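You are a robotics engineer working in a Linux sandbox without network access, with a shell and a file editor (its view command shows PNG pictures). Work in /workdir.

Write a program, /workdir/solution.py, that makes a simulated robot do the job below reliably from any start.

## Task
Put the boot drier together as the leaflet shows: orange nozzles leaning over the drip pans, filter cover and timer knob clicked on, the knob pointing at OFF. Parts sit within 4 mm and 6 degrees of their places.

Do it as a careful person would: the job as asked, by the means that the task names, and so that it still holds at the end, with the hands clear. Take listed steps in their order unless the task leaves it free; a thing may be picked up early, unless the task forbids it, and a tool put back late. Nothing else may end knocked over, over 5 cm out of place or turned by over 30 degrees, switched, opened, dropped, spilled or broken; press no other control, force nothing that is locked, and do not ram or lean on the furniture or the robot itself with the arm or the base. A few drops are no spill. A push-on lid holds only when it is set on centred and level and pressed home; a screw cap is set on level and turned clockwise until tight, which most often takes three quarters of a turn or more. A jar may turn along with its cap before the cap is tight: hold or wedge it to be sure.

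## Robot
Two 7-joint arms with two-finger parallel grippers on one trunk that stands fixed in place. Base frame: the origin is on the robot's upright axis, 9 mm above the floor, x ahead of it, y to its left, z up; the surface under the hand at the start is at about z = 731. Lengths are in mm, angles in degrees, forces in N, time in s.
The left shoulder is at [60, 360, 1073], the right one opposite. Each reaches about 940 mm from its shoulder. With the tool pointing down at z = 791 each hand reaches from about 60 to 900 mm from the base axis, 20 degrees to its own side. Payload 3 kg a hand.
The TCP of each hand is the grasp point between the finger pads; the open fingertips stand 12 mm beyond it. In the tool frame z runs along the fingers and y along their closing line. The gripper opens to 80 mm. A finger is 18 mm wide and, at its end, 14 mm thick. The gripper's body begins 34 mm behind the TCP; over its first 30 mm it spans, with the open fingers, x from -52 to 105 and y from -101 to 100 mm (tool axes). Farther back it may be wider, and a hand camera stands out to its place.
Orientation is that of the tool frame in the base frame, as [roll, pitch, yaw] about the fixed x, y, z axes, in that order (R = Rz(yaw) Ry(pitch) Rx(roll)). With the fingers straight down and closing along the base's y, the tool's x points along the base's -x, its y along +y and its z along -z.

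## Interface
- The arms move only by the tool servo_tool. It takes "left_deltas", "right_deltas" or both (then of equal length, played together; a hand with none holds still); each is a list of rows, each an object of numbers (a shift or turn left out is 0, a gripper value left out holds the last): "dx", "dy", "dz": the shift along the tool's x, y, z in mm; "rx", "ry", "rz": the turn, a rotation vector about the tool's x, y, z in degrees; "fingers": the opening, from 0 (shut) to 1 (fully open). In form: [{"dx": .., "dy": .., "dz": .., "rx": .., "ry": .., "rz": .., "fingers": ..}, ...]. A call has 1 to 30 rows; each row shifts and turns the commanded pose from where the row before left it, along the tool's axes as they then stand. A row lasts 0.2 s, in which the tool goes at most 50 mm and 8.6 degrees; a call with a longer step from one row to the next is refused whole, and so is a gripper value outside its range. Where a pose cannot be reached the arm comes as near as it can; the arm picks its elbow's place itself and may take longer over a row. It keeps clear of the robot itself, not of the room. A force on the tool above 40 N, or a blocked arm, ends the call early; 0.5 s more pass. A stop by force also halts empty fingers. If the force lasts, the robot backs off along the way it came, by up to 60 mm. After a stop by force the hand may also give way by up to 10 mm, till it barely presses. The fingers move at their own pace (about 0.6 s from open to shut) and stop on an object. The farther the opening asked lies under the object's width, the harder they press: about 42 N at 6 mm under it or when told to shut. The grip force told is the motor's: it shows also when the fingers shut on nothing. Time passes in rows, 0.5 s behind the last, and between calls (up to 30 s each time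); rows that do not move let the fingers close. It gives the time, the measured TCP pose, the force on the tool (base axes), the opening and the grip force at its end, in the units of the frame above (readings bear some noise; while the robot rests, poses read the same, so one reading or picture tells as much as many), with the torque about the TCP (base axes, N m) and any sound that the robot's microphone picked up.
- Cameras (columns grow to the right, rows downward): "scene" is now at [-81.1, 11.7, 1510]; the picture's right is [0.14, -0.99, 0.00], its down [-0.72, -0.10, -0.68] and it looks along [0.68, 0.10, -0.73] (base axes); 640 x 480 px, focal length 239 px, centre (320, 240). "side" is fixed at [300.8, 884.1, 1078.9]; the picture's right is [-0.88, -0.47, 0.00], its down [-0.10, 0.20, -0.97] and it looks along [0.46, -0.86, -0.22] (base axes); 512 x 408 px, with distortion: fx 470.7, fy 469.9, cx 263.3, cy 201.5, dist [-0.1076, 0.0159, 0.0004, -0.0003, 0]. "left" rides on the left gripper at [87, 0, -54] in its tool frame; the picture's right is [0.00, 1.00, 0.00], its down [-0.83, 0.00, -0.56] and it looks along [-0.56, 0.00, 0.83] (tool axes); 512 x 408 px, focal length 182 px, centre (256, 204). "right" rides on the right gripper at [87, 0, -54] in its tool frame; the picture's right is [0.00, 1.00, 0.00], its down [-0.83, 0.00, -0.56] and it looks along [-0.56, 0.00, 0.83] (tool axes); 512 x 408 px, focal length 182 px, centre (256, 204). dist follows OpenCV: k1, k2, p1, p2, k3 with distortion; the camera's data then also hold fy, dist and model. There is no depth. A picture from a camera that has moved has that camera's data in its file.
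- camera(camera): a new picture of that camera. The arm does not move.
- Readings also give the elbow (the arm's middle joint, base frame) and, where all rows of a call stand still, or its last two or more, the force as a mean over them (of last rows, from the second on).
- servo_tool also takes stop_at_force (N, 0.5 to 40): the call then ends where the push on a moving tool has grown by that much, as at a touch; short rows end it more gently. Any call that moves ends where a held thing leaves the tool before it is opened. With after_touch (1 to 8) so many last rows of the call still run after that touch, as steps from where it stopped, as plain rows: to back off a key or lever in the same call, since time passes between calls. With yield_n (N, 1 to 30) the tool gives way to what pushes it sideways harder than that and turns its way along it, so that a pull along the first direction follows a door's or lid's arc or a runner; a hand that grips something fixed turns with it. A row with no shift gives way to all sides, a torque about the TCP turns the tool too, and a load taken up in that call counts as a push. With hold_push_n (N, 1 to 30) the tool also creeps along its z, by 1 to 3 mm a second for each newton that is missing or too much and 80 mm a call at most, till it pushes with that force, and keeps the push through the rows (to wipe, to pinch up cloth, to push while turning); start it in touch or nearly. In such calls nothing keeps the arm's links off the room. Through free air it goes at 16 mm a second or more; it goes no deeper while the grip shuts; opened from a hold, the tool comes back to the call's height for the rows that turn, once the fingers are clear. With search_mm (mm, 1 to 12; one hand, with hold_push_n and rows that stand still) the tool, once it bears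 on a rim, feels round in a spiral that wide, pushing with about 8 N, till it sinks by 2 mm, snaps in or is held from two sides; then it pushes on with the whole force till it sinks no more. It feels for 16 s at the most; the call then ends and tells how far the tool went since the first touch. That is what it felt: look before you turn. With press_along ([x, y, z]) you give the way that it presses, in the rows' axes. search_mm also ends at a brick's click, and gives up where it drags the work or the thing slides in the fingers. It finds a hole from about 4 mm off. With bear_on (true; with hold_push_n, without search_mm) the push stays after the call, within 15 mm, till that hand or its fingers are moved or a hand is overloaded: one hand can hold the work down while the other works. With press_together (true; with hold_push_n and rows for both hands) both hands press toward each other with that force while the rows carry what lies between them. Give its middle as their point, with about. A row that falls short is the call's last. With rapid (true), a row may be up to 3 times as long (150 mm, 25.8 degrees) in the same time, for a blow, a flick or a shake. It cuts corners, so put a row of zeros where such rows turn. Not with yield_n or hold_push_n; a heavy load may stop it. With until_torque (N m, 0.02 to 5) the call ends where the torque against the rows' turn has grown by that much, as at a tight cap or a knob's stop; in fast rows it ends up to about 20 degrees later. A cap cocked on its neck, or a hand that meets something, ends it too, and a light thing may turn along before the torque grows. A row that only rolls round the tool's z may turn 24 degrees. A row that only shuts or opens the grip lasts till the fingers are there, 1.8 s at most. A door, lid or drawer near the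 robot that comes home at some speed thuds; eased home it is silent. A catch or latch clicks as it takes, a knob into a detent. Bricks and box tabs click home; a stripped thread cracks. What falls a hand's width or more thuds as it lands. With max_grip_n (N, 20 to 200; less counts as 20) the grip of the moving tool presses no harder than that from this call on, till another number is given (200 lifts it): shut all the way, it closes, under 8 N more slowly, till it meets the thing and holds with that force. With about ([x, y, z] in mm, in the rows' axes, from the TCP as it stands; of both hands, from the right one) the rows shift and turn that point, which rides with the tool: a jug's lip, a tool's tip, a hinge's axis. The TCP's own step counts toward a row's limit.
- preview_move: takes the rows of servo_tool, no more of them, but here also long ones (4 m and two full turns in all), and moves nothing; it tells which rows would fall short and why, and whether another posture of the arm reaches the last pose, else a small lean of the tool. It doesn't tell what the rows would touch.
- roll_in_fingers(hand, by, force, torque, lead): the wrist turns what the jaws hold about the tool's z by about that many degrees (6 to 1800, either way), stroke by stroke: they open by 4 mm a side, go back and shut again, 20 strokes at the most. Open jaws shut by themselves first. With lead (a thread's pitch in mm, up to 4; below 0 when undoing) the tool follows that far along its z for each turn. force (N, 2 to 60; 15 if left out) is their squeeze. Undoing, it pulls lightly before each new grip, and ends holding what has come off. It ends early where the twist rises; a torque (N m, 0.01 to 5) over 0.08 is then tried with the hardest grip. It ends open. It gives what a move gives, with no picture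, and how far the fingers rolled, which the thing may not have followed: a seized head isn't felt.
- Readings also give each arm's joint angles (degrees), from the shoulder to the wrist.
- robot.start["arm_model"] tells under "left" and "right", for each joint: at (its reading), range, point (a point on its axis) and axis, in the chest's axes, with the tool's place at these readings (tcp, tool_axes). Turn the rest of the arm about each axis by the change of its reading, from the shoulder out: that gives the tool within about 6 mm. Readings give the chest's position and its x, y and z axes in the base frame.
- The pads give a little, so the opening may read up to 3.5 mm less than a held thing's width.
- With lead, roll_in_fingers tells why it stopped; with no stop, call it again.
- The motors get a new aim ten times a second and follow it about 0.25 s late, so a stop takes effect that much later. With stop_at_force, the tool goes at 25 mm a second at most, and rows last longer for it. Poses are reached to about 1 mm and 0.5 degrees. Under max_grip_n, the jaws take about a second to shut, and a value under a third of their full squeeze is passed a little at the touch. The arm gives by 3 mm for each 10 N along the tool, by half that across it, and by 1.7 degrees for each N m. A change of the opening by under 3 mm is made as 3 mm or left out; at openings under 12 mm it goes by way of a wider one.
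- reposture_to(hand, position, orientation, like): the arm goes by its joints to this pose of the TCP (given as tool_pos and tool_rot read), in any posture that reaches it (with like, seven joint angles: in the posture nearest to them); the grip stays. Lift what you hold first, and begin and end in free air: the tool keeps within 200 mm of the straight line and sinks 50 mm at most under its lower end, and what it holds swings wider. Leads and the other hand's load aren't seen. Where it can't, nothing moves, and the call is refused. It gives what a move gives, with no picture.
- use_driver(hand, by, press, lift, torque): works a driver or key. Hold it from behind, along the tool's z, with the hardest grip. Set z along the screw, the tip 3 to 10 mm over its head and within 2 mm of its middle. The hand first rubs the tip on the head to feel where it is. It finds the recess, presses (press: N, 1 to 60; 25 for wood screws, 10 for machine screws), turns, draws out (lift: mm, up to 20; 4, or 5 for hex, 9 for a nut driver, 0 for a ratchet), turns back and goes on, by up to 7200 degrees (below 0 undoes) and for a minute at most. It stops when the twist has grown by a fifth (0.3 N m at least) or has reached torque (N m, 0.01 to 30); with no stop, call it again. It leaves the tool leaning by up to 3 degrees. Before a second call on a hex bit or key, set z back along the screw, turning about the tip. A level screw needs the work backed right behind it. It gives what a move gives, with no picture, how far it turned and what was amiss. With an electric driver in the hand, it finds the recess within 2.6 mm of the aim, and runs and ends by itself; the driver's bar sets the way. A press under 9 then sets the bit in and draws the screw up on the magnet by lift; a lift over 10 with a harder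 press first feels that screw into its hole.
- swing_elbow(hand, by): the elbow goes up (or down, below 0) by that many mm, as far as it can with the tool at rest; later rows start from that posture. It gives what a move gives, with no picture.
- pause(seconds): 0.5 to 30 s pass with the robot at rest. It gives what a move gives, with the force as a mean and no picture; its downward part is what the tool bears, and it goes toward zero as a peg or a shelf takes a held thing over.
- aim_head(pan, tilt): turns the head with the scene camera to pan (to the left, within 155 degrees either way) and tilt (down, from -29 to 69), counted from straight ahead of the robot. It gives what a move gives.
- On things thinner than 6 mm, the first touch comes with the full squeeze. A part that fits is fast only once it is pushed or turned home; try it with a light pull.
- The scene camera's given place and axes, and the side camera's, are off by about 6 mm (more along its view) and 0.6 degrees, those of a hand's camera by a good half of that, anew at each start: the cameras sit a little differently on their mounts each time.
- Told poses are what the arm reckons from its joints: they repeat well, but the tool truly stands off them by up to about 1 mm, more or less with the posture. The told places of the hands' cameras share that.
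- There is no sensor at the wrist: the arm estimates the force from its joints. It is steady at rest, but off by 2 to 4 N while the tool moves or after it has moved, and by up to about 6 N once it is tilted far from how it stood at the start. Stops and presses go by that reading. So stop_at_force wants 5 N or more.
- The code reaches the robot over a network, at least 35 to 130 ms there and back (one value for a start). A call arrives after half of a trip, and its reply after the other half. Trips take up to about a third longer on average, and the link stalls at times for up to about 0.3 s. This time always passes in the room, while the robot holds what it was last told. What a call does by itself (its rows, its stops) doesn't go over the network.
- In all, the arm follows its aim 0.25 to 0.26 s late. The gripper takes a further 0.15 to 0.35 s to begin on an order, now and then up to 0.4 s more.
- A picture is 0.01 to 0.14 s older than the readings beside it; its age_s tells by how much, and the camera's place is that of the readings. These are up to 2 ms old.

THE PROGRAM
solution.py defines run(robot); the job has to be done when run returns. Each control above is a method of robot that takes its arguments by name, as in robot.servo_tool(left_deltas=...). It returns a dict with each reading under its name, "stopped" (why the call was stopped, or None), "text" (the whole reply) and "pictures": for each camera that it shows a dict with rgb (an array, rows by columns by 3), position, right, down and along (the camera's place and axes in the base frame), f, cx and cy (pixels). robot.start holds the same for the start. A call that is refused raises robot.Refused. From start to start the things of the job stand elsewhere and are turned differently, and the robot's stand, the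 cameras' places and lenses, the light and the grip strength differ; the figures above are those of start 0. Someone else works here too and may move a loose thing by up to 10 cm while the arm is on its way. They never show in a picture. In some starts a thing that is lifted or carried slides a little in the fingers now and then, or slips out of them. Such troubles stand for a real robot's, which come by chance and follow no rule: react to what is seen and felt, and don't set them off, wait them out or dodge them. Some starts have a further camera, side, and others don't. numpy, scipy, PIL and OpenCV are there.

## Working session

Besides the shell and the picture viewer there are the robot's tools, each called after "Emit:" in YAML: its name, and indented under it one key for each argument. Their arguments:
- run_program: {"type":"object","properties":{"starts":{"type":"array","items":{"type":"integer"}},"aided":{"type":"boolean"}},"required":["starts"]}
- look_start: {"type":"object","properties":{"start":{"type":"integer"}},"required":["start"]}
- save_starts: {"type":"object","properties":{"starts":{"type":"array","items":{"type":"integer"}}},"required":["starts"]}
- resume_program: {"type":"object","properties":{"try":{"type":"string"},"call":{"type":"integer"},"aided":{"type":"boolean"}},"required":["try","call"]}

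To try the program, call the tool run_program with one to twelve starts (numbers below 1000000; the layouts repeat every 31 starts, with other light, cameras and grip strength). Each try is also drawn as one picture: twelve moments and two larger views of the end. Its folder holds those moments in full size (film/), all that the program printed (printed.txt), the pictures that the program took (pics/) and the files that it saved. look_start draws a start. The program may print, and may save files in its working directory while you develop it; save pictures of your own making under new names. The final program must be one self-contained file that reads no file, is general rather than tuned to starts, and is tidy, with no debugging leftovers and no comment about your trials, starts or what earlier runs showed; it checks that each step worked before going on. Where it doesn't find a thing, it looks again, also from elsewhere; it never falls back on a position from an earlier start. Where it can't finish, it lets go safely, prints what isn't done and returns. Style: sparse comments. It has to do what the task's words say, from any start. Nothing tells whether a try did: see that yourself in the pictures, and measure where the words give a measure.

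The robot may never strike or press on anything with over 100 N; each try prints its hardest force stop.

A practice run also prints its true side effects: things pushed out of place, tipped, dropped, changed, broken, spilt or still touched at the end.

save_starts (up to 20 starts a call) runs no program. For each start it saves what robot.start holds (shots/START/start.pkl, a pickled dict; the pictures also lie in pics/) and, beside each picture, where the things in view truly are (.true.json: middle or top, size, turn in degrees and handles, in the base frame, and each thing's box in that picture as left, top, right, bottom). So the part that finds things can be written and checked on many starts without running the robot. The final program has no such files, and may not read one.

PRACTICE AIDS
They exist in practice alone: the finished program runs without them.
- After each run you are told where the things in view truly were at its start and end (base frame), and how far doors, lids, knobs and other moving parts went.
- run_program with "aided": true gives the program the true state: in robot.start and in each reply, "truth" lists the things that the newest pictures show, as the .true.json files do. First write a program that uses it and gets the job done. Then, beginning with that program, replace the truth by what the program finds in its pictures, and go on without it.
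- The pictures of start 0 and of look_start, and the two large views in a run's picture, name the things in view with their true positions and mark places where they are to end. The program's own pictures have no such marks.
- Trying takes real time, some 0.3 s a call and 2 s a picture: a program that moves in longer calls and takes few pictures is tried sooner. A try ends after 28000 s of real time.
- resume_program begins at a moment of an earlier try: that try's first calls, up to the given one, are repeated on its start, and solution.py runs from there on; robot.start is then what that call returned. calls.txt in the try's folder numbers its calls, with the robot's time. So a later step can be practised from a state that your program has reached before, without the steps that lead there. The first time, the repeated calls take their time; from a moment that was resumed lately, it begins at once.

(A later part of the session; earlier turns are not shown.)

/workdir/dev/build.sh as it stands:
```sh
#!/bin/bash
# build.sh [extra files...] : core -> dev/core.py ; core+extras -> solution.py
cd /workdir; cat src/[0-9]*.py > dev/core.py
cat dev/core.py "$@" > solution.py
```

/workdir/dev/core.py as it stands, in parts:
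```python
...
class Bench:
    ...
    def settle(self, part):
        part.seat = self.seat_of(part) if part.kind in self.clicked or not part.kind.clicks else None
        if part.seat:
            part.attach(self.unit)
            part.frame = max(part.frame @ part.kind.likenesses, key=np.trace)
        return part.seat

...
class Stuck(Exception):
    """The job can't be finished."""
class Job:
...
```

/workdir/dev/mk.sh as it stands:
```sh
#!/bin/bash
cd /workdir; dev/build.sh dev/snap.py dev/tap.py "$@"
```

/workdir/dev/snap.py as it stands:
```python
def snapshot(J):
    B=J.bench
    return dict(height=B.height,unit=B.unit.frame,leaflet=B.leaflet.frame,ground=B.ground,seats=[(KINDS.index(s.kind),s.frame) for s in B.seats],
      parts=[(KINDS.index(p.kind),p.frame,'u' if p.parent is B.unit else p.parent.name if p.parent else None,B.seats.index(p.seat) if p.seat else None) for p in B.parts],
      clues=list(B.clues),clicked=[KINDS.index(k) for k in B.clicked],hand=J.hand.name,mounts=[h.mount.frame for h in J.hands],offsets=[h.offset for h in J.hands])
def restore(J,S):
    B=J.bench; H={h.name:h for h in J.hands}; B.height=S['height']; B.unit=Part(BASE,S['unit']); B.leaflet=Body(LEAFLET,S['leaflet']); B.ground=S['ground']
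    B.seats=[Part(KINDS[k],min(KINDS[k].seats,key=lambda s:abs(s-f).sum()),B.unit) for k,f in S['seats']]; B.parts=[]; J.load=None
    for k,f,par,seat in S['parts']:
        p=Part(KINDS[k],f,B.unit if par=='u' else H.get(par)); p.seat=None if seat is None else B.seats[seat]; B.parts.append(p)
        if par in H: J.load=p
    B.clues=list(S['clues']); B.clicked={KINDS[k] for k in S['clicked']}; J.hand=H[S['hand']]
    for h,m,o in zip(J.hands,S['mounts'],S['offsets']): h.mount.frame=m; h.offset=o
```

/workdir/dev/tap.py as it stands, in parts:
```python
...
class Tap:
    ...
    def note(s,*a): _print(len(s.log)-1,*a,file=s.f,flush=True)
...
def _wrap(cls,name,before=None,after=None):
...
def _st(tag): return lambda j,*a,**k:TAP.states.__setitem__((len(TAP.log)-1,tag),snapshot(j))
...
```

Emit:
run_program:
  starts: [500,501,502,503,504,505,506,507,508,509,510,511]

```text
start 500: the program ran to its end; ended at 812 s after 450 calls; force stops 0; side effects: none; picture: runs/040_start500/film.png
truly, at the start (base frame, mm): drier unit middle [718.0, 118.0, 784.0], turned -85.0 degrees; boot duct middle [860.0, 257.0, 796.0], turned 14.0 degrees; boot nozzle middle [696.0, 486.0, 794.0], turned -153.0 degrees; glove duct middle [815.0, 324.0, 776.0], turned -6.0 degrees; glove paddle middle [663.0, 333.0, 795.0], turned -144.0 degrees; drip pan middle [525.0, 312.0, 758.0], turned 125.0 degrees; boot duct middle [721.0, -79.0, 796.0], turned -57.0 degrees; boot nozzle middle [815.0, -160.0, 794.0], turned -31.0 degrees; glove duct middle [640.0, -106.0, 776.0], turned 77.0 degrees; glove paddle middle [783.0, -255.0, 795.0], turned -149.0 degrees; drip pan middle [525.0, -40.0, 758.0], turned -147.0 degrees; air filter middle [450.0, 171.0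, 760.0], turned -134.0 degrees; cedar block middle [719.0, -255.0, 762.0], turned 138.0 degrees; filter cover middle [453.0, 63.0, 763.0], turned 63.0 degrees; timer knob middle [548.0, -205.0, 759.0], turned 56.0 degrees
truly, at the end (base frame, mm): drier unit middle [718.0, 118.0, 784.0], turned -85.0 degrees; boot duct middle [756.0, 232.0, 849.0], turned -85.0 degrees; boot nozzle middle [743.0, 231.0, 924.0], turned -85.0 degrees; glove duct middle [769.0, 161.0, 829.0], turned -85.0 degrees; glove paddle middle [769.0, 162.0, 887.0], turned 95.0 degrees; drip pan middle [671.0, 220.0, 811.0], turned 95.0 degrees; boot duct middle [775.0, 13.0, 849.0], turned -86.0 degrees; boot nozzle middle [761.0, 12.0, 924.0], turned -86.0 degrees; glove duct middle [775.0, 85.0, 829.0], turned 95.0 degrees; glove paddle middle [775.0, 85.0, 887.0], turned 95.0 degrees; drip pan middle [689.0, 10.0, 811.0], turned 95.0 degrees; air filter middle [674.0, 145.0, 815.0], turned -85.0 degrees; cedar block middle [726.0, 119.0, 815.0], turned 114.0 degrees; filter cover middle [673.0, 145.0, 816.0], turned -85.0 degrees; timer knob middle [675.0, 75.0, 812.0], turned -85.0 degrees; splash guard middle [748.0, -807.0, 760.0], turned -83.0 degrees
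the boot duct left the fingers
the boot duct left the fingers

start 501: the program ran to its end; ended at 878 s after 479 calls; force stops 0; side effects: none; picture: runs/040_start501/film.png
truly, at the start (base frame, mm): drier unit middle [752.0, 252.0, 777.0], turned -6.0 degrees; boot duct middle [446.0, 504.0, 789.0], turned 9.0 degrees; boot nozzle middle [657.0, 426.0, 786.0], turned -54.0 degrees; glove duct middle [537.0, 508.0, 769.0], turned -70.0 degrees; glove paddle middle [842.0, 439.0, 787.0], turned -1.0 degrees; drip pan middle [481.0, 388.0, 750.0], turned 55.0 degrees; boot duct middle [487.0, 70.0, 789.0], turned 144.0 degrees; boot nozzle middle [733.0, -28.0, 786.0], turned 66.0 degrees; glove duct middle [638.0, 95.0, 769.0], turned -46.0 degrees; glove paddle middle [732.0, -137.0, 787.0], turned -91.0 degrees; drip pan middle [585.0, -45.0, 750.0], turned -98.0 degrees; air filter middle [512.0, 152.0, 752.0], turned 162.0 degrees; cedar block middle [661.0, -57.0, 754.0], turned -10.0 degrees; filter cover middle [537.0, 264.0, 756.0], turned -71.0 degrees; timer knob middle [619.0, -219.0, 751.0], turned -55.0 degrees
truly, at the end (base frame, mm): drier unit middle [727.0, 240.0, 777.0], turned -4.0 degrees; boot duct middle [620.0, 296.0, 842.0], turned 176.0 degrees; boot nozzle middle [619.0, 283.0, 916.0], turned -4.0 degrees; glove duct middle [693.0, 297.0, 822.0], turned -5.0 degrees; glove paddle middle [693.0, 296.0, 879.0], turned 175.0 degrees; drip pan middle [829.0, 194.0, 803.0], turned -5.0 degrees; boot duct middle [840.0, 280.0, 842.0], turned 176.0 degrees; boot nozzle middle [840.0, 266.0, 916.0], turned -4.0 degrees; glove duct middle [769.0, 291.0, 822.0], turned 176.0 degrees; glove paddle middle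 [769.0, 291.0, 879.0], turned 175.0 degrees; drip pan middle [620.0, 210.0, 803.0], turned -5.0 degrees; air filter middle [694.0, 200.0, 807.0], turned 176.0 degrees; cedar block middle [728.0, 248.0, 807.0], turned -88.0 degrees; filter cover middle [694.0, 201.0, 809.0], turned 176.0 degrees; timer knob middle [763.0, 191.0, 805.0], turned -4.0 degrees; pot stand middle [651.0, -923.0, 777.0], turned -86.0 degrees
the drip pan left the fingers
the boot nozzle doesn't sit as it should

start 502: the program ran to its end; ended at 779 s after 405 calls; force stops 0; side effects: none; picture: runs/040_start502/film.png
truly, at the start (base frame, mm): drier unit middle [764.0, 46.0, 772.0], turned -94.0 degrees; boot duct middle [567.0, 347.0, 784.0], turned -52.0 degrees; boot nozzle middle [783.0, 278.0, 782.0], turned -54.0 degrees; glove duct middle [909.0, 425.0, 764.0], turned -82.0 degrees; glove paddle middle [646.0, 416.0, 783.0], turned 9.0 degrees; drip pan middle [583.0, 254.0, 746.0], turned 117.0 degrees; boot duct middle [570.0, -196.0, 784.0], turned 0.0 degrees; boot nozzle middle [769.0, -180.0, 782.0], turned -164.0 degrees; glove duct middle [620.0, -190.0, 764.0], turned -79.0 degrees; glove paddle middle [881.0, -76.0, 783.0], turned -71.0 degrees; drip pan middle [519.0, -10.0, 746.0], turned -120.0 degrees; air filter middle [552.0, 135.0, 748.0], turned 95.0 degrees; cedar block middle [428.0, -49.0, 750.0], turned 134.0 degrees; filter cover middle [617.0, 9.0, 751.0], turned -40.0 degrees; timer knob middle [440.0, -116.0, 747.0], turned 152.0 degrees
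truly, at the end (base frame, mm): drier unit middle [764.0, 46.0, 772.0], turned -94.0 degrees; boot duct middle [820.0, 152.0, 837.0], turned 86.0 degrees; boot nozzle middle [806.0, 153.0, 912.0], turned -94.0 degrees; glove duct middle [821.0, 79.0, 817.0], turned -94.0 degrees; glove paddle middle [820.0, 79.0, 875.0], turned 85.0 degrees; drip pan middle [735.0, 153.0, 799.0], turned -94.0 degrees; boot duct middle [804.0, -68.0, 837.0], turned -95.0 degrees; boot nozzle middle [790.0, -67.0, 912.0], turned -95.0 degrees; glove duct middle [816.0, 4.0, 817.0], turned 86.0 degrees; glove paddle middle [816.0, 4.0, 875.0], turned -94.0 degrees; drip pan middle [719.0, -57.0, 799.0], turned -95.0 degrees; air filter middle [725.0, 79.0, 802.0], turned -94.0 degrees; cedar block middle [772.0, 45.0, 803.0], turned -45.0 degrees; filter cover middle [725.0, 79.0, 804.0], turned 85.0 degrees; timer knob middle [715.0, 9.0, 800.0], turned -95.0 degrees; splash guard middle [610.0, -850.0, 748.0], turned -93.0 degrees

start 503: the program ran to its end; ended at 805 s after 426 calls; force stops 0; side effects: none; picture: runs/040_start503/film.png
truly, at the start (base frame, mm): drier unit middle [783.0, 37.0, 768.0], turned -99.0 degrees; boot duct middle [903.0, 26.0, 780.0], turned 165.0 degrees; boot nozzle middle [797.0, 288.0, 777.0], turned 89.0 degrees; glove duct middle [876.0, 403.0, 760.0], turned -117.0 degrees; glove paddle middle [628.0, 368.0, 778.0], turned 113.0 degrees; drip pan middle [654.0, 229.0, 741.0], turned -169.0 degrees; boot duct middle [805.0, -367.0, 780.0], turned 109.0 degrees; boot nozzle middle [849.0, -212.0, 777.0], turned 121.0 degrees; glove duct middle [652.0, 27.0, 760.0], turned 171.0 degrees; glove paddle middle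 [751.0, -245.0, 778.0], turned -20.0 degrees; drip pan middle [544.0, -150.0, 741.0], turned -172.0 degrees; air filter middle [603.0, 162.0, 743.0], turned 172.0 degrees; cedar block middle [637.0, -134.0, 745.0], turned 156.0 degrees; filter cover middle [569.0, 47.0, 746.0], turned 37.0 degrees; timer knob middle [568.0, -267.0, 742.0], turned 51.0 degrees
truly, at the end (base frame, mm): drier unit middle [783.0, 37.0, 768.0], turned -99.0 degrees; boot duct middle [847.0, 138.0, 833.0], turned -98.0 degrees; boot nozzle middle [834.0, 140.0, 907.0], turned -97.0 degrees; glove duct middle [831.0, -9.0, 813.0], turned -99.0 degrees; glove paddle middle [842.0, 67.0, 870.0], turned -99.0 degrees; drip pan middle [762.0, 147.0, 794.0], turned -99.0 degrees; boot duct middle [813.0, -79.0, 833.0], turned 81.0 degrees; boot nozzle middle [799.0, -77.0, 907.0], turned -98.0 degrees; glove duct middle [842.0, 67.0, 813.0], turned 81.0 degrees; glove paddle middle [831.0, -9.0, 870.0], turned 81.0 degrees; drip pan middle [729.0, -60.0, 794.0], turned 81.0 degrees; air filter middle [746.0, 73.0, 797.0], turned -99.0 degrees; cedar block middle [791.0, 36.0, 798.0], turned 95.0 degrees; filter cover middle [746.0, 73.0, 799.0], turned 81.0 degrees; timer knob middle [731.0, 5.0, 795.0], turned -100.0 degrees; splash guard middle [527.0, -889.0, 743.0], turned -100.0 degrees

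start 504: the program ran to its end; ended at 5468 s after 2675 calls; force stops 0; side effects: none; picture: runs/040_start504/film.png
truly, at the start (base frame, mm): drier unit middle [715.0, 75.0, 771.0], turned -98.0 degrees; boot duct middle [806.0, 491.0, 783.0], turned 100.0 degrees; boot nozzle middle [917.0, 256.0, 780.0], turned 126.0 degrees; glove duct middle [533.0, 232.0, 763.0], turned 85.0 degrees; glove paddle middle [712.0, 346.0, 781.0], turned -150.0 degrees; drip pan middle [431.0, 263.0, 744.0], turned 87.0 degrees; boot duct middle [458.0, -151.0, 783.0], turned 150.0 degrees; boot nozzle middle [676.0, -126.0, 780.0], turned -94.0 degrees; glove duct middle [828.0, -178.0, 763.0], turned 162.0 degrees; glove paddle middle [763.0, -156.0, 781.0], turned -131.0 degrees; drip pan middle [577.0, -172.0, 744.0], turned 74.0 degrees; air filter middle [549.0, 37.0, 746.0], turned -138.0 degrees; cedar block middle [698.0, -222.0, 748.0], turned 68.0 degrees; filter cover middle [436.0, 73.0, 749.0], turned -21.0 degrees; timer knob middle [607.0, -251.0, 745.0], turned -142.0 degrees
truly, at the end (base frame, mm): drier unit middle [763.0, 152.0, 771.0], turned -96.0 degrees; boot duct middle [823.0, 256.0, 836.0], turned 84.0 degrees; boot nozzle middle [810.0, 257.0, 910.0], turned -96.0 degrees; glove duct middle [821.0, 184.0, 816.0], turned -97.0 degrees; glove paddle middle [821.0, 184.0, 873.0], turned 83.0 degrees; drip pan middle [737.0, 260.0, 797.0], turned 84.0 degrees; boot duct middle [798.0, 37.0, 836.0], turned 83.0 degrees; boot nozzle middle [785.0, 39.0, 910.0], turned -97.0 degrees; glove duct middle [813.0, 108.0, 816.0], turned 85.0 degrees; glove paddle middle [813.0, 108.0, 873.0], turned 85.0 degrees; drip pan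 middle [713.0, 51.0, 797.0], turned -96.0 degrees; air filter middle [724.0, 186.0, 801.0], turned -96.0 degrees; cedar block middle [771.0, 151.0, 801.0], turned 163.0 degrees; filter cover middle [724.0, 186.0, 802.0], turned 84.0 degrees; timer knob middle [713.0, 117.0, 798.0], turned -98.0 degrees; splash guard middle [692.0, -831.0, 746.0], turned -86.0 degrees
the air filter doesn't go in
the boot nozzle doesn't sit as it should
the boot nozzle doesn't sit as it should
the boot nozzle doesn't sit as it should
the boot nozzle doesn't go in
the boot nozzle doesn't sit as it should
the boot nozzle doesn't sit as it should
Gave up: too many setbacks. Not in place: unknown

start 505: the program ran to its end; ended at 767 s after 392 calls; force stops 0; side effects: none; picture: runs/040_start505/film.png
truly, at the start (base frame, mm): drier unit middle [710.0, 6.0, 774.0], turned -84.0 degrees; boot duct middle [624.0, 201.0, 786.0], turned -28.0 degrees; boot nozzle middle [883.0, 247.0, 784.0], turned -9.0 degrees; glove duct middle [688.0, 309.0, 766.0], turned -132.0 degrees; glove paddle middle [444.0, 243.0, 785.0], turned 16.0 degrees; drip pan middle [412.0, 106.0, 748.0], turned 95.0 degrees; boot duct middle [830.0, -169.0, 786.0], turned -172.0 degrees; boot nozzle middle [823.0, -265.0, 784.0], turned 53.0 degrees; glove duct middle [596.0, -160.0, 766.0], turned -131.0 degrees; glove paddle middle [535.0, -99.0, 785.0], turned -33.0 degrees; drip pan middle [390.0, -105.0, 748.0], turned -61.0 degrees; air filter middle [472.0, -23.0, 750.0], turned -149.0 degrees; cedar block middle [491.0, 70.0, 752.0], turned 35.0 degrees; filter cover middle [556.0, 21.0, 753.0], turned -85.0 degrees; timer knob middle [706.0, -224.0, 749.0], turned 20.0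 degrees
truly, at the end (base frame, mm): drier unit middle [710.0, 6.0, 774.0], turned -84.0 degrees; boot duct middle [745.0, 121.0, 839.0], turned 96.0 degrees; boot nozzle middle [732.0, 119.0, 914.0], turned -84.0 degrees; glove duct middle [760.0, 49.0, 819.0], turned -84.0 degrees; glove paddle middle [760.0, 49.0, 877.0], turned 96.0 degrees; drip pan middle [684.0, -103.0, 801.0], turned 96.0 degrees; boot duct middle [770.0, -99.0, 839.0], turned -84.0 degrees; boot nozzle middle [756.0, -100.0, 914.0], turned -84.0 degrees; glove duct middle [768.0, -26.0, 819.0], turned 96.0 degrees; glove paddle middle [768.0, -26.0, 877.0], turned -83.0 degrees; drip pan middle [661.0, 107.0, 801.0], turned -84.0 degrees; air filter middle [665.0, 31.0, 805.0], turned -84.0 degrees; cedar block middle [718.0, 6.0, 805.0], turned 49.0 degrees; filter cover middle [665.0, 31.0, 806.0], turned -84.0 degrees; timer knob middle [668.0, -39.0, 802.0], turned -82.0 degrees; splash guard middle [747.0, -930.0, 750.0], turned -83.0 degrees

start 506: the program ran to its end; ended at 667 s after 371 calls; force stops 0; side effects: none; picture: runs/040_start506/film.png
truly, at the start (base frame, mm): drier unit middle [654.0, 117.0, 770.0], turned -92.0 degrees; boot duct middle [812.0, 250.0, 782.0], turned -84.0 degrees; boot nozzle middle [556.0, 422.0, 779.0], turned -7.0 degrees; glove duct middle [788.0, 318.0, 762.0], turned 93.0 degrees; glove paddle middle [689.0, 371.0, 780.0], turned 131.0 degrees; drip pan middle [443.0, 338.0, 743.0], turned -173.0 degrees; boot duct middle [745.0, -133.0, 782.0], turned -80.0 degrees; boot nozzle middle [677.0, -71.0, 779.0], turned -82.0 degrees; glove duct middle [671.0, -299.0, 762.0], turned 176.0 degrees; glove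 paddle middle [508.0, -94.0, 780.0], turned -152.0 degrees; drip pan middle [364.0, 79.0, 743.0], turned -94.0 degrees; air filter middle [516.0, 262.0, 745.0], turned -80.0 degrees; cedar block middle [410.0, 174.0, 747.0], turned -130.0 degrees; filter cover middle [487.0, 90.0, 748.0], turned -157.0 degrees; timer knob middle [403.0, -6.0, 744.0], turned 56.0 degrees; leaflet middle [963.0, -176.0, 867.0], turned -92.0 degrees
truly, at the end (base frame, mm): drier unit middle [654.0, 117.0, 770.0], turned -92.0 degrees; boot duct middle [705.0, 225.0, 835.0], turned -91.0 degrees; boot nozzle middle [691.0, 225.0, 909.0], turned -91.0 degrees; glove duct middle [709.0, 152.0, 815.0], turned 88.0 degrees; glove paddle middle [706.0, 78.0, 872.0], turned 88.0 degrees; drip pan middle [619.0, 223.0, 796.0], turned -92.0 degrees; boot duct middle [698.0, 5.0, 835.0], turned -92.0 degrees; boot nozzle middle [684.0, 6.0, 909.0], turned -92.0 degrees; glove duct middle [706.0, 77.0, 815.0], turned 88.0 degrees; glove paddle middle [709.0, 152.0, 872.0], turned 88.0 degrees; drip pan middle [612.0, 13.0, 796.0], turned -91.0 degrees; air filter middle [613.0, 148.0, 800.0], turned -92.0 degrees; cedar block middle [661.0, 116.0, 800.0], turned 108.0 degrees; filter cover middle [613.0, 148.0, 801.0], turned 88.0 degrees; timer knob middle [606.0, 78.0, 797.0], turned -93.0 degrees; splash guard middle [571.0, -844.0, 745.0], turned -90.0 degrees

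start 507: the program ran to its end; ended at 757 s after 406 calls; force stops 0; side effects: none; picture: runs/040_start507/film.png
truly, at the start (base frame, mm): drier unit middle [680.0, 80.0, 783.0], turned -108.0 degrees; boot duct middle [862.0, 341.0, 795.0], turned -18.0 degrees; boot nozzle middle [758.0, 306.0, 792.0], turned -176.0 degrees; glove duct middle [619.0, 366.0, 775.0], turned -58.0 degrees; glove paddle middle [689.0, 411.0, 793.0], turned -141.0 degrees; drip pan middle [324.0, 188.0, 756.0], turned -120.0 degrees; boot duct middle [699.0, -144.0, 795.0], turned 132.0 degrees; boot nozzle middle [603.0, -299.0, 792.0], turned -72.0 degrees; glove duct middle [561.0, -226.0, 775.0], turned -61.0 degrees; glove paddle middle [780.0, -163.0, 793.0], turned -175.0 degrees; drip pan middle [514.0, -136.0, 756.0], turned 157.0 degrees; air filter middle [485.0, 148.0, 758.0], turned 35.0 degrees; cedar block middle [414.0, -135.0, 760.0], turned 71.0 degrees; filter cover middle [449.0, 58.0, 761.0], turned -3.0 degrees; timer knob middle [460.0, -212.0, 757.0], turned -129.0 degrees
truly, at the end (base frame, mm): drier unit middle [680.0, 80.0, 783.0], turned -108.0 degrees; boot duct middle [758.0, 171.0, 848.0], turned -107.0 degrees; boot nozzle middle [745.0, 175.0, 922.0], turned -107.0 degrees; glove duct middle [743.0, 100.0, 828.0], turned -107.0 degrees; glove paddle middle [743.0, 101.0, 885.0], turned -107.0 degrees; drip pan middle [612.0, -8.0, 809.0], turned 73.0 degrees; boot duct middle [692.0, -39.0, 848.0], turned -108.0 degrees; boot nozzle middle [680.0, -34.0, 922.0], turned -108.0 degrees; glove duct middle [720.0, 28.0, 828.0], turned 73.0 degrees; glove paddle middle [719.0, 29.0, 885.0], turned -107.0 degrees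; drip pan middle [676.0, 192.0, 809.0], turned -108.0 degrees; air filter middle [649.0, 121.0, 813.0], turned 72.0 degrees; cedar block middle [688.0, 78.0, 813.0], turned 132.0 degrees; filter cover middle [649.0, 122.0, 814.0], turned 72.0 degrees; timer knob middle [624.0, 56.0, 810.0], turned -107.0 degrees; splash guard middle [546.0, -881.0, 758.0], turned -92.0 degrees
the glove duct isn't where it was

start 508: the program ran to its end; ended at 1002 s after 541 calls; force stops 0; side effects: none; picture: runs/040_start508/film.png
truly, at the start (base frame, mm): drier unit middle [816.0, 1.0, 775.0], turned -179.0 degrees; boot duct middle [717.0, 384.0, 787.0], turned 47.0 degrees; boot nozzle middle [681.0, 187.0, 784.0], turned 165.0 degrees; glove duct middle [547.0, 299.0, 767.0], turned -174.0 degrees; glove paddle middle [803.0, 278.0, 785.0], turned -32.0 degrees; drip pan middle [346.0, 99.0, 748.0], turned -148.0 degrees; boot duct middle [573.0, -343.0, 787.0], turned 76.0 degrees; boot nozzle middle [647.0, -251.0, 784.0], turned 131.0 degrees; glove duct middle [633.0, -115.0, 767.0], turned -69.0 degrees; glove paddle middle [533.0, -281.0, 785.0], turned -8.0 degrees; drip pan middle [524.0, -129.0, 748.0], turned 4.0 degrees; air filter middle [506.0, 113.0, 750.0], turned -73.0 degrees; cedar block middle [522.0, 11.0, 752.0], turned 1.0 degrees; filter cover middle [599.0, -39.0, 753.0], turned 42.0 degrees; timer knob middle [447.0, -138.0, 749.0], turned 89.0 degrees; leaflet middle [886.0, -387.0, 872.0], turned -106.0 degrees
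truly, at the end (base frame, mm): drier unit middle [722.0, -5.0, 775.0], turned 177.0 degrees; boot duct middle [610.0, -48.0, 840.0], turned 177.0 degrees; boot nozzle middle [831.0, -46.0, 914.0], turned 177.0 degrees; glove duct middle [681.0, -58.0, 820.0], turned 178.0 degrees; glove paddle middle [681.0, -58.0, 877.0], turned -2.0 degrees; drip pan middle [829.0, 27.0, 801.0], turned -3.0 degrees; boot duct middle [830.0, -59.0, 840.0], turned -3.0 degrees; boot nozzle middle [610.0, -35.0, 914.0], turned 177.0 degrees; glove duct middle [757.0, -61.0, 820.0], turned 177.0 degrees; glove paddle middle [757.0, -61.0, 877.0], turned -3.0 degrees; drip pan middle [620.0, 38.0, 801.0], turned -3.0 degrees; air filter middle [755.0, 35.0, 805.0], turned 177.0 degrees; cedar block middle [721.0, -13.0, 805.0], turned 100.0 degrees; filter cover middle [754.0, 35.0, 806.0], turned 177.0 degrees; timer knob middle [684.0, 43.0, 802.0], turned 177.0 degrees; splash guard middle [523.0, -940.0, 750.0], turned -94.0 degrees
things have changed round the timer knob
the glove duct left the fingers
the glove paddle left the fingers

start 509: the program ran to its end; ended at 1276 s after 660 calls; force stops 0; side effects: none; picture: runs/040_start509/film.png
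truly, at the start (base frame, mm): drier unit middle [644.0, 141.0, 767.0], turned -92.0 degrees; boot duct middle [574.0, 367.0, 779.0], turned -80.0 degrees; boot nozzle middle [783.0, 444.0, 776.0], turned -23.0 degrees; glove duct middle [573.0, -57.0, 759.0], turned -25.0 degrees; glove paddle middle [418.0, 156.0, 777.0], turned -3.0 degrees; drip pan middle [461.0, 406.0, 740.0], turned -22.0 degrees; boot duct middle [562.0, -169.0, 779.0], turned -150.0 degrees; boot nozzle middle [739.0, -135.0, 776.0], turned -133.0 degrees; glove duct middle [763.0, -50.0, 759.0], turned -8.0 degrees; glove paddle middle [517.0, -277.0, 777.0], turned 36.0 degrees; drip pan middle [466.0, -48.0, 740.0], turned -63.0 degrees; air filter middle [405.0, 305.0, 742.0], turned 24.0 degrees; cedar block middle [630.0, -221.0, 744.0], turned 22.0 degrees; filter cover middle [496.0, 172.0, 745.0], turned 166.0 degrees; timer knob middle [664.0, -54.0, 741.0], turned 42.0 degrees
truly, at the end (base frame, mm): drier unit middle [644.0, 141.0, 767.0], turned -92.0 degrees; boot duct middle [697.0, 249.0, 832.0], turned 87.0 degrees; boot nozzle middle [683.0, 250.0, 906.0], turned -93.0 degrees; glove duct middle [700.0, 177.0, 812.0], turned 88.0 degrees; glove paddle middle [700.0, 178.0, 869.0], turned 88.0 degrees; drip pan middle [610.0, 248.0, 793.0], turned -92.0 degrees; boot duct middle [688.0, 30.0, 832.0], turned 88.0 degrees; boot nozzle middle [675.0, 30.0, 906.0], turned -92.0 degrees; glove duct middle [697.0, 101.0, 812.0], turned -92.0 degrees; glove paddle middle [697.0, 100.0, 869.0], turned -92.0 degrees; drip pan middle [601.0, 37.0, 793.0], turned -92.0 degrees; air filter middle [604.0, 172.0, 797.0], turned -92.0 degrees; cedar block middle [653.0, 141.0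, 797.0], turned 27.0 degrees; filter cover middle [603.0, 173.0, 798.0], turned 88.0 degrees; timer knob middle [597.0, 103.0, 794.0], turned -94.0 degrees; splash guard middle [591.0, -826.0, 742.0], turned -88.0 degrees
things have changed round the timer knob
the glove paddle left the fingers
the glove paddle left the fingers
the glove paddle left the fingers
the boot duct left the fingers
the boot nozzle left the fingers
the boot nozzle doesn't sit as it should

start 510: the program ran to its end; ended at 909 s after 470 calls; force stops 0; side effects: none; picture: runs/040_start510/film.png
truly, at the start (base frame, mm): drier unit middle [813.0, -54.0, 773.0], turned 8.0 degrees; boot duct middle [470.0, 9.0, 785.0], turned -86.0 degrees; boot nozzle middle [788.0, 191.0, 782.0], turned 43.0 degrees; glove duct middle [700.0, 230.0, 765.0], turned -18.0 degrees; glove paddle middle [511.0, 186.0, 783.0], turned -148.0 degrees; drip pan middle [681.0, 116.0, 746.0], turned -80.0 degrees; boot duct middle [710.0, -257.0, 785.0], turned -3.0 degrees; boot nozzle middle [633.0, -411.0, 782.0], turned -76.0 degrees; glove duct middle [780.0, -295.0, 765.0], turned -31.0 degrees; glove paddle middle [758.0, -344.0, 783.0], turned 2.0 degrees; drip pan middle [392.0, -242.0, 746.0], turned -64.0 degrees; air filter middle [608.0, -17.0, 748.0], turned 151.0 degrees; cedar block middle [593.0, -226.0, 750.0], turned 60.0 degrees; filter cover middle [523.0, -186.0, 751.0], turned 52.0 degrees; timer knob middle [570.0, -511.0, 747.0], turned -121.0 degrees
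truly, at the end (base frame, mm): drier unit middle [750.0, -45.0, 773.0], turned 9.0 degrees; boot duct middle [851.0, 19.0, 838.0], turned 9.0 degrees; boot nozzle middle [637.0, -28.0, 912.0], turned 9.0 degrees; glove duct middle [779.0, 14.0, 818.0], turned -171.0 degrees; glove paddle middle [779.0, 14.0, 875.0], turned 9.0 degrees; drip pan middle [651.0, -99.0, 799.0], turned 8.0 degrees; boot duct middle [634.0, -15.0, 838.0], turned -171.0 degrees; boot nozzle middle [853.0, 6.0, 912.0], turned 9.0 degrees; glove duct middle [704.0, 3.0, 818.0], turned 9.0 degrees; glove paddle middle [704.0, 3.0, 875.0], turned -171.0 degrees; drip pan middle [859.0, -68.0, 799.0], turned -171.0 degrees; air filter middle [727.0, -92.0, 802.0], turned -171.0 degrees; cedar block middle [749.0, -37.0, 803.0], turned 43.0 degrees; filter cover middle [726.0, -91.0, 804.0], turned 8.0 degrees; timer knob middle [796.0, -85.0, 800.0], turned 7.0 degrees
the glove duct is held across its corners

start 511: the program ran to its end; ended at 755 s after 410 calls; force stops 0; side effects: none; picture: runs/040_start511/film.png
truly, at the start (base frame, mm): drier unit middle [683.0, 99.0, 783.0], turned -93.0 degrees; boot duct middle [889.0, 148.0, 795.0], turned -59.0 degrees; boot nozzle middle [663.0, 423.0, 793.0], turned -21.0 degrees; glove duct middle [670.0, 302.0, 775.0], turned -89.0 degrees; glove paddle middle [845.0, 265.0, 794.0], turned -157.0 degrees; drip pan middle [509.0, 323.0, 757.0], turned 70.0 degrees; boot duct middle [775.0, -197.0, 795.0], turned -100.0 degrees; boot nozzle middle [823.0, -97.0, 793.0], turned -172.0 degrees; glove duct middle [740.0, -133.0, 775.0], turned 59.0 degrees; glove paddle middle [551.0, -139.0, 794.0], turned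 107.0 degrees; drip pan middle [660.0, -153.0, 757.0], turned -9.0 degrees; air filter middle [436.0, 196.0, 759.0], turned 5.0 degrees; cedar block middle [500.0, -92.0, 761.0], turned 172.0 degrees; filter cover middle [511.0, 167.0, 762.0], turned -96.0 degrees; timer knob middle [571.0, -247.0, 758.0], turned 147.0 degrees
truly, at the end (base frame, mm): drier unit middle [684.0, 99.0, 783.0], turned -93.0 degrees; boot duct middle [736.0, 207.0, 848.0], turned -92.0 degrees; boot nozzle middle [722.0, 208.0, 923.0], turned -92.0 degrees; glove duct middle [739.0, 135.0, 828.0], turned -93.0 degrees; glove paddle middle [739.0, 136.0, 886.0], turned 87.0 degrees; drip pan middle [641.0, -3.0, 810.0], turned 88.0 degrees; boot duct middle [726.0, -13.0, 848.0], turned -92.0 degrees; boot nozzle middle [712.0, -12.0, 923.0], turned -92.0 degrees; glove duct middle [736.0, 59.0, 828.0], turned 87.0 degrees; glove paddle middle [736.0, 58.0, 886.0], turned 87.0 degrees; drip pan middle [650.0, 206.0, 810.0], turned 88.0 degrees; air filter middle [643.0, 131.0, 813.0], turned 88.0 degrees; cedar block middle [691.0, 99.0, 814.0], turned 173.0 degrees; filter cover middle [643.0, 131.0, 815.0], turned -93.0 degrees; timer knob middle [636.0, 62.0, 811.0], turned -92.0 degrees; splash guard middle [550.0, -792.0, 759.0], turned -94.0 degrees
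things have changed round the timer knob
the boot nozzle is held across its corners
```

View /workdir/runs/040_start504/film.png

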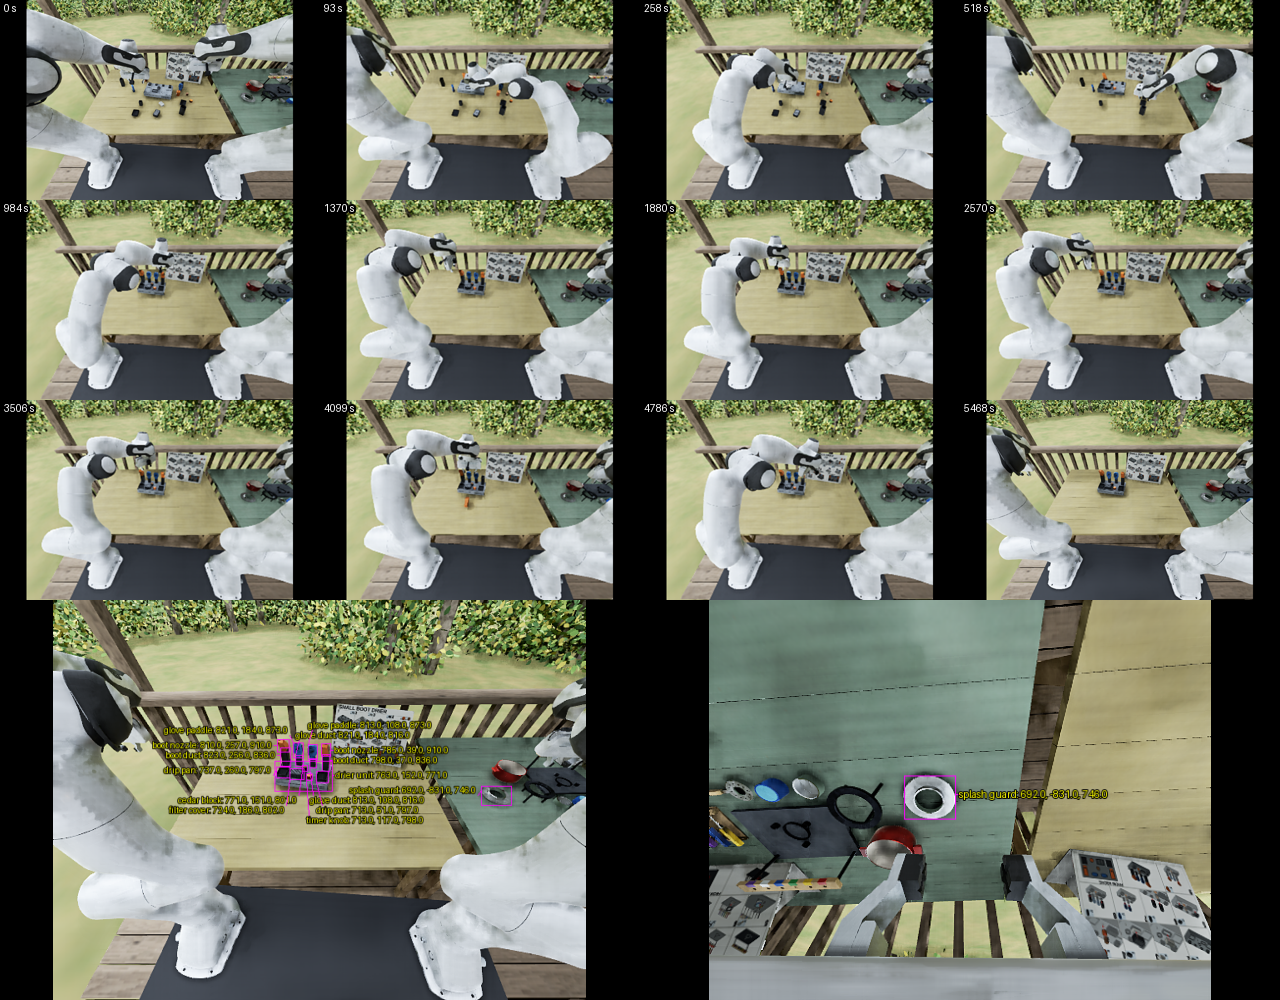

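```bash
cd /workdir && ls runs/040_start504 && ls runs/040_start504/pics | wc -l && cat runs/040_start504/printed.txt | cut -c1-150 | head -30; head -5 runs/040_start504/calls.txt | cut -c1-200; sed -n 15,148p src/70_job.py
```

```text
calls.txt
film
film.png
pics
printed.txt
solution.py
1336
the air filter doesn't go in
the boot nozzle doesn't sit as it should
the boot nozzle doesn't sit as it should
the boot nozzle doesn't sit as it should
the boot nozzle doesn't go in
the boot nozzle doesn't sit as it should
the boot nozzle doesn't sit as it should
Gave up: too many setbacks. Not in place: unknown
1 3.4 s servo_tool
2 6.6 s servo_tool
3 10.2 s servo_tool
4 11.4 s pause
5 11.5 s camera
    def __init__(self, robot):
        self.hands = [Hand(robot, name) for name in HANDS]
        self.hand, self.load = self.hands[0], None
        self.steady = []  # pictures between which the load hasn't moved in the fingers
        self.bench = Bench(self.hand.shoulder[2] - 333)
        self.planner = Planner(self.bench, self.hands)

    def work(self):
        bench = self.bench
        for hand in self.hands:
            hand.go(hand.rest)
        bench.survey(self.overview())
        bench.clues.append(bench.unit.centre)
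        for _ in range(100):
            try:
                self.let_go()
                self.find_missing()
                if bench.empty:
                    self.carry_out(self.planner.next_move())
                elif self.inspect():
                    return
            except Trouble as trouble:
                print(trouble)
        raise Stuck("too many setbacks")

    def use(self, hand):
        if hand is not self.hand:
            self.travel(self.hand.rest)
            self.hand = hand

    def move(self, *frames, **options):
        """Moves the working hand through free air; False if it falls short. It draws up if it meets something."""
        hand = self.hand
        for way in (frames, frames[-1:]):
            free = self.feel(*way, **options)
            if free and hand.is_at(frames[-1]):
                return True
            if not free or norm(hand.read("ft_force")) > 12:
                hand.failures.append(frames[-1])
                self.rise()
                raise Trouble("the arm was stopped on its way")
        return False

    def rise(self):
        self.feel(shift(max(self.bench.height + self.TOP - self.hand.frame[2, 3], 0) * Z) @ self.hand.frame, step=10)

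    def feel(self, *frames, **options):
        """Moves the working hand; False if it touched something on the way."""
        free = self.hand.go(*frames, **options)
        self.check_hold()
        return free

    def check_hold(self):
        if self.load and (self.hand.opening < 8 or "left the tool" in (self.hand.reply["stopped"] or "")):
            part, self.load = self.load, None
            self.hand.grip(max(self.hand.opening, 24))
            self.bench.lose(part)
            raise Trouble(f"the {part.kind.name} left the fingers")

    def travel(self, goal, opening=None):
        """Goes up, over everything, and down to the goal."""
        hand, bench, load = self.hand, self.bench, self.load
        if hand.wound_up and not load:
            self.rise()
            hand.unwind()
        others = [body for body in bench.bodies if body is not load]
        lowest = max(hand.frame[2, 3], goal[2, 3], bench.height + (0 if load else 170))
        for level in np.arange(lowest, max(lowest, bench.height + self.TOP) + 1, 12):
            tools = hand.sweep(*[shift((level - frame[2, 3]) * Z) @ frame for frame in (hand.frame, goal)])
            gap = clearances(hand, tools, max(hand.opening, opening or 0), others, bench.height, 30.0).min()
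            if load:
                points = spread(tools, apply(load.frame, load.shape.edges[::8, 0])).reshape(-1, 3)
                gap = min(gap, distances(points, others, 30).min(), points[:, 2].min() - bench.height)
            if gap >= 20:
                break
        if level > hand.frame[2, 3] + 3:
            self.move(tools[0], step=30)
        if not self.move(*tools[1:], goal, opening=opening):
            hand.failures.append(goal)
            raise Trouble("the arm fell short")

    def overview(self, swivel=0):
        views = []
        for hand in sorted(self.hands, key=lambda hand: hand is not self.hand):
            self.use(hand)
            for x, y, spin, pitch in self.SURVEY:
                self.travel(pointing((x, y * hand.side, hand.shoulder[2] - 20), (spin + swivel) * hand.side, pitch))
                views.append(hand.look())
        return views

    def look_round(self, place, count=4):
        """Pictures of a place on the table from all sides that a hand can reach."""
        bench, place = self.bench, np.r_[place[:2], self.bench.height + 30]
        self.use(min(self.hands, key=lambda hand: norm(place - hand.shoulder) - 100 * (hand is self.hand)))
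        levels = np.linspace(bench.skyline + 40, bench.height + 290, 3)
        tools = np.array([pointing(level * Z, spin, pitch)
                          for level in levels for spin in range(0, 360, 15) for pitch in range(-20, 31, 10)])
        cameras = tools @ CAMERA
        sights = cameras[:, :3, 2] * ((place[2] - cameras[:, 2, 3]) / cameras[:, 2, 2])[:, None]
        tools[:, :3, 3] += place - sights - cameras[:, :3, 3]
        costs = (reach_costs(self.hand, tools) + norm(sights) / 20
                 + ramp(clearances(self.hand, tools, OPEN, bench.bodies, bench.height, 30.0), 15, 30))
        views = []
        while len(views) < count and costs.min() < np.inf:
            best = costs.argmin()
            costs += 40 * np.exp(-(norm(unit(sights) - unit(sights[best])) / 0.5) ** 2)
            self.travel(tools[best], OPEN)
            views.append(self.hand.look())
        return views

    def follow_clues(self):
        bench = self.bench
        for _ in range(4):
            if (bench.missing or bench.unit_lost) and bench.clues:
                place = bench.clues[0][:2]
                bench.review(self.look_round(place), place - 230, place + 230)
                bench.clues = [clue for clue in bench.clues if norm(clue[:2] - place) > 60]
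        bench.clues = []

    def find_missing(self):
        """Looks where the missing things were, then over the whole table, then closely where that shows them."""
        bench = self.bench
        if bench.clues or bench.lacking:
            self.follow_clues()
            for rough in (True, False):
                if bench.missing or bench.unit_lost:
                    found = bench.review(self.overview(0 if rough else 40), *TABLE_SPAN)
                    for part in found if rough else []:
                        bench.lose(part)
                    bench.clues.append(bench.unit.centre)
                    self.follow_clues()
        if bench.lacking:
            raise Stuck(f"can't find the {bench.lacking.name}")
```

```bash
cd /workdir && cat >> dev/tap.py <<'E'
_ni=[0]
def _insp(j):
    _ni[0]+=1; TAP.note('INSPECT'); _st('inspect')(j)
_wrap(Job,'inspect',_insp)
_oi=Job.inspect
def _lim(j):
    if _ni[0]>=5: raise Stuck('dev inspect limit')
    return _oi(j)
Job.inspect=_lim
E
dev/mk.sh; for d in runs/03[5-9]*; do n=$(grep -c "see.*" $d/log.txt); tail -40 $d/log.txt | grep -c "settle.*False" ; done | sort | uniq -c
```

```text
     58 0
      2 1
```

Emit:
run_program:
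  starts: [504]
  aided: true

```text
start 504: the program ran to its end; ended at 814 s after 419 calls; force stops 0; side effects: none; picture: runs/041_start504/film.png
truly, at the start (base frame, mm): drier unit middle [715.0, 75.0, 771.0], turned -98.0 degrees; boot duct middle [806.0, 491.0, 783.0], turned 100.0 degrees; boot nozzle middle [917.0, 256.0, 780.0], turned 126.0 degrees; glove duct middle [533.0, 232.0, 763.0], turned 85.0 degrees; glove paddle middle [712.0, 346.0, 781.0], turned -150.0 degrees; drip pan middle [431.0, 263.0, 744.0], turned 87.0 degrees; boot duct middle [458.0, -151.0, 783.0], turned 150.0 degrees; boot nozzle middle [676.0, -126.0, 780.0], turned -94.0 degrees; glove duct middle [828.0, -178.0, 763.0], turned 162.0 degrees; glove paddle middle [763.0, -156.0, 781.0], turned -131.0 degrees; drip pan middle [577.0, -172.0, 744.0], turned 74.0 degrees; air filter middle [549.0, 37.0, 746.0], turned -138.0 degrees; cedar block middle [698.0, -222.0, 748.0], turned 68.0 degrees; filter cover middle [436.0, 73.0, 749.0], turned -21.0 degrees; timer knob middle [607.0, -251.0, 745.0], turned -142.0 degrees
truly, at the end (base frame, mm): drier unit middle [715.0, 75.0, 771.0], turned -98.0 degrees; boot duct middle [776.0, 177.0, 836.0], turned 82.0 degrees; boot nozzle middle [763.0, 179.0, 910.0], turned -98.0 degrees; glove duct middle [773.0, 105.0, 816.0], turned 82.0 degrees; glove paddle middle [773.0, 105.0, 873.0], turned 82.0 degrees; drip pan middle [691.0, 183.0, 797.0], turned 82.0 degrees; boot duct middle [748.0, -41.0, 836.0], turned 82.0 degrees; boot nozzle middle [735.0, -39.0, 910.0], turned -98.0 degrees; glove duct middle [763.0, 30.0, 816.0], turned -98.0 degrees; glove paddle middle [763.0, 31.0, 873.0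], turned -98.0 degrees; drip pan middle [662.0, -25.0, 797.0], turned -98.0 degrees; air filter middle [677.0, 110.0, 801.0], turned -97.0 degrees; cedar block middle [722.0, 74.0, 801.0], turned -32.0 degrees; filter cover middle [677.0, 110.0, 802.0], turned 82.0 degrees; timer knob middle [664.0, 41.0, 798.0], turned -99.0 degrees; splash guard middle [692.0, -831.0, 746.0], turned -86.0 degrees
```

```bash
cd /workdir && ls runs/040_start504/pics | head -12; diff <(cut -d' ' -f1,2,4 runs/040_start504/calls.txt | head -70) <(cut -d' ' -f1,2,4 runs/041_start504/calls.txt | head -70) | head -20; sed -n 20,110p runs/040_start504/calls.txt | awk '{printf "%s:%s:%s ", $1,$2,substr($4,1,3)}'; echo; head -12 runs/041_start504/log.txt | cut -c1-150; cat runs/040_start504/pics/$(ls runs/040_start504/pics | grep json | sed -n 9p) | tr -d ' \n'
```

```text
000_left.json
000_left.png
000_right.json
000_right.png
000_scene.json
000_scene.png
000_side.json
000_side.png
006_left.json
006_left.png
010_left.json
010_left.png
2,44c2,44
< 2 6.6 servo_tool
< 3 10.2 servo_tool
< 4 11.4 pause
< 5 11.5 camera
< 6 14.7 servo_tool
< 7 15.8 pause
< 8 15.9 camera
< 9 21.9 servo_tool
< 10 23.1 pause
< 11 23.2 camera
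< 12 26.4 servo_tool
< 13 27.5 pause
< 14 27.6 camera
< 15 28.5 servo_tool
< 16 32.7 servo_tool
< 17 36.4 servo_tool
< 18 37.5 pause
< 19 37.6 camera
< 20 40.6 servo_tool
20:40.6:ser 21:41.7:pau 22:41.9:cam 23:47.9:ser 24:49.0:pau 25:49.1:cam 26:52.4:ser 27:53.5:pau 28:53.6:cam 29:73.7:ser 30:77.1:ser 31:78.2:pau 32:78.3:cam 33:81.4:ser 34:83.1:ser 35:84.7:ser 36:85.8:pau 37:85.9:cam 38:87.3:ser 39:89.6:ser 40:90.7:pau 41:90.8:cam 42:93.2:ser 43:94.3:pau 44:94.4:cam 45:96.8:ser 46:114.0:ser 47:115.0:ser 48:115.9:ser 49:116.7:ser 50:117.8:pau 51:117.9:cam 52:120.2:ser 53:137.4:ser 54:138.5:ser 55:139.3:ser 56:140.2:ser 57:141.3:pau 58:141.4:cam 59:143.5:ser 60:160.7:ser 61:161.8:ser 62:162.6:ser 63:163.6:ser 64:170.0:ser 65:174.9:ser 66:175.9:ser 67:177.8:ser 68:179.2:ser 69:182.6:ser 70:183.8:pau 71:183.9:cam 72:184.7:ser 73:188.5:ser 74:189.7:pau 75:189.8:cam 76:197.2:ser 77:199.3:ser 78:200.4:pau 79:200.6:cam 80:205.0:ser 81:206.1:pau 82:206.2:cam 83:216.9:ser 84:222.7:ser 85:223.5:ser 86:230.2:ser 87:235.7:ser 88:236.8:pau 89:236.9:cam 90:239.9:ser 91:241.4:ser 92:243.0:ser 93:244.1:pau 94:244.2:cam 95:245.7:ser 96:251.1:ser 97:252.2:pau 98:252.3:cam 99:254.4:ser 100:255.5:pau 101:255.6:cam 102:257.7:ser 103:262.0:ser 104:264.2:ser 105:265.8:ser 106:267.6:ser 107:268.5:ser 108:269.6:pau 109:269.7:cam 110:271.0:ser 
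28    mark 0.33 -93.0 yaw -143.1 [-142.0]
28 CARRY air filter right cost 31 w 50 62.0 at [550.  38. 745.] lean 15 15 seat [-0.  -3.7 24.9]
32    see [-0.9  0.7 -0.6] U76 pa70 co96 bd92 fi81
34    grip 49.1 33.5 [-0.8  1.1 -1.4]
37    see [-0.4  0.3 -0.1] co96 fi62 ('held', [-0.2, -0.1, 0.1], [0.0, 0.0, -0.0])
37    SLID? -0.02 -> 0.85 [-1.5  0.1  1.4] [-0.1 -0.1  0.1]
41    see [-0.7 -0.4 -0.9] U85 gp94 co92 fi88 no80 ('held', [-0.1, 0.2, 0.0], [0.0, 0.0, -0.1])
44    see [-0.9 -0.6 -1.1] U79 gp90 pa98 fi87 ('held', [-0.0, 0.0, 0.0], [0.0, 0.0, -0.1])
46    !  3 (right hand): it sank and bears again, or is held from two sides; the com [-0.3, -0.8, -6.7]
46    push 5.5 -> -1.5 True [-1.4 -0.8 -1.1]
47    settle fi 0.0 0.0 True
50    see [-1.1 -0.5 -1. ] U83 gp94 co91 fi98 no79
{"position":[521.2,-421.5,1132.2],"right":[-0.339,0.9408,-0.0039],"down":[0.9118,0.3296,0.2448],"along":[0.2317,0.0794,-0.9695],"f":182.5,"cx":256.0,"cy":204.0,"age_s":0.019}
```

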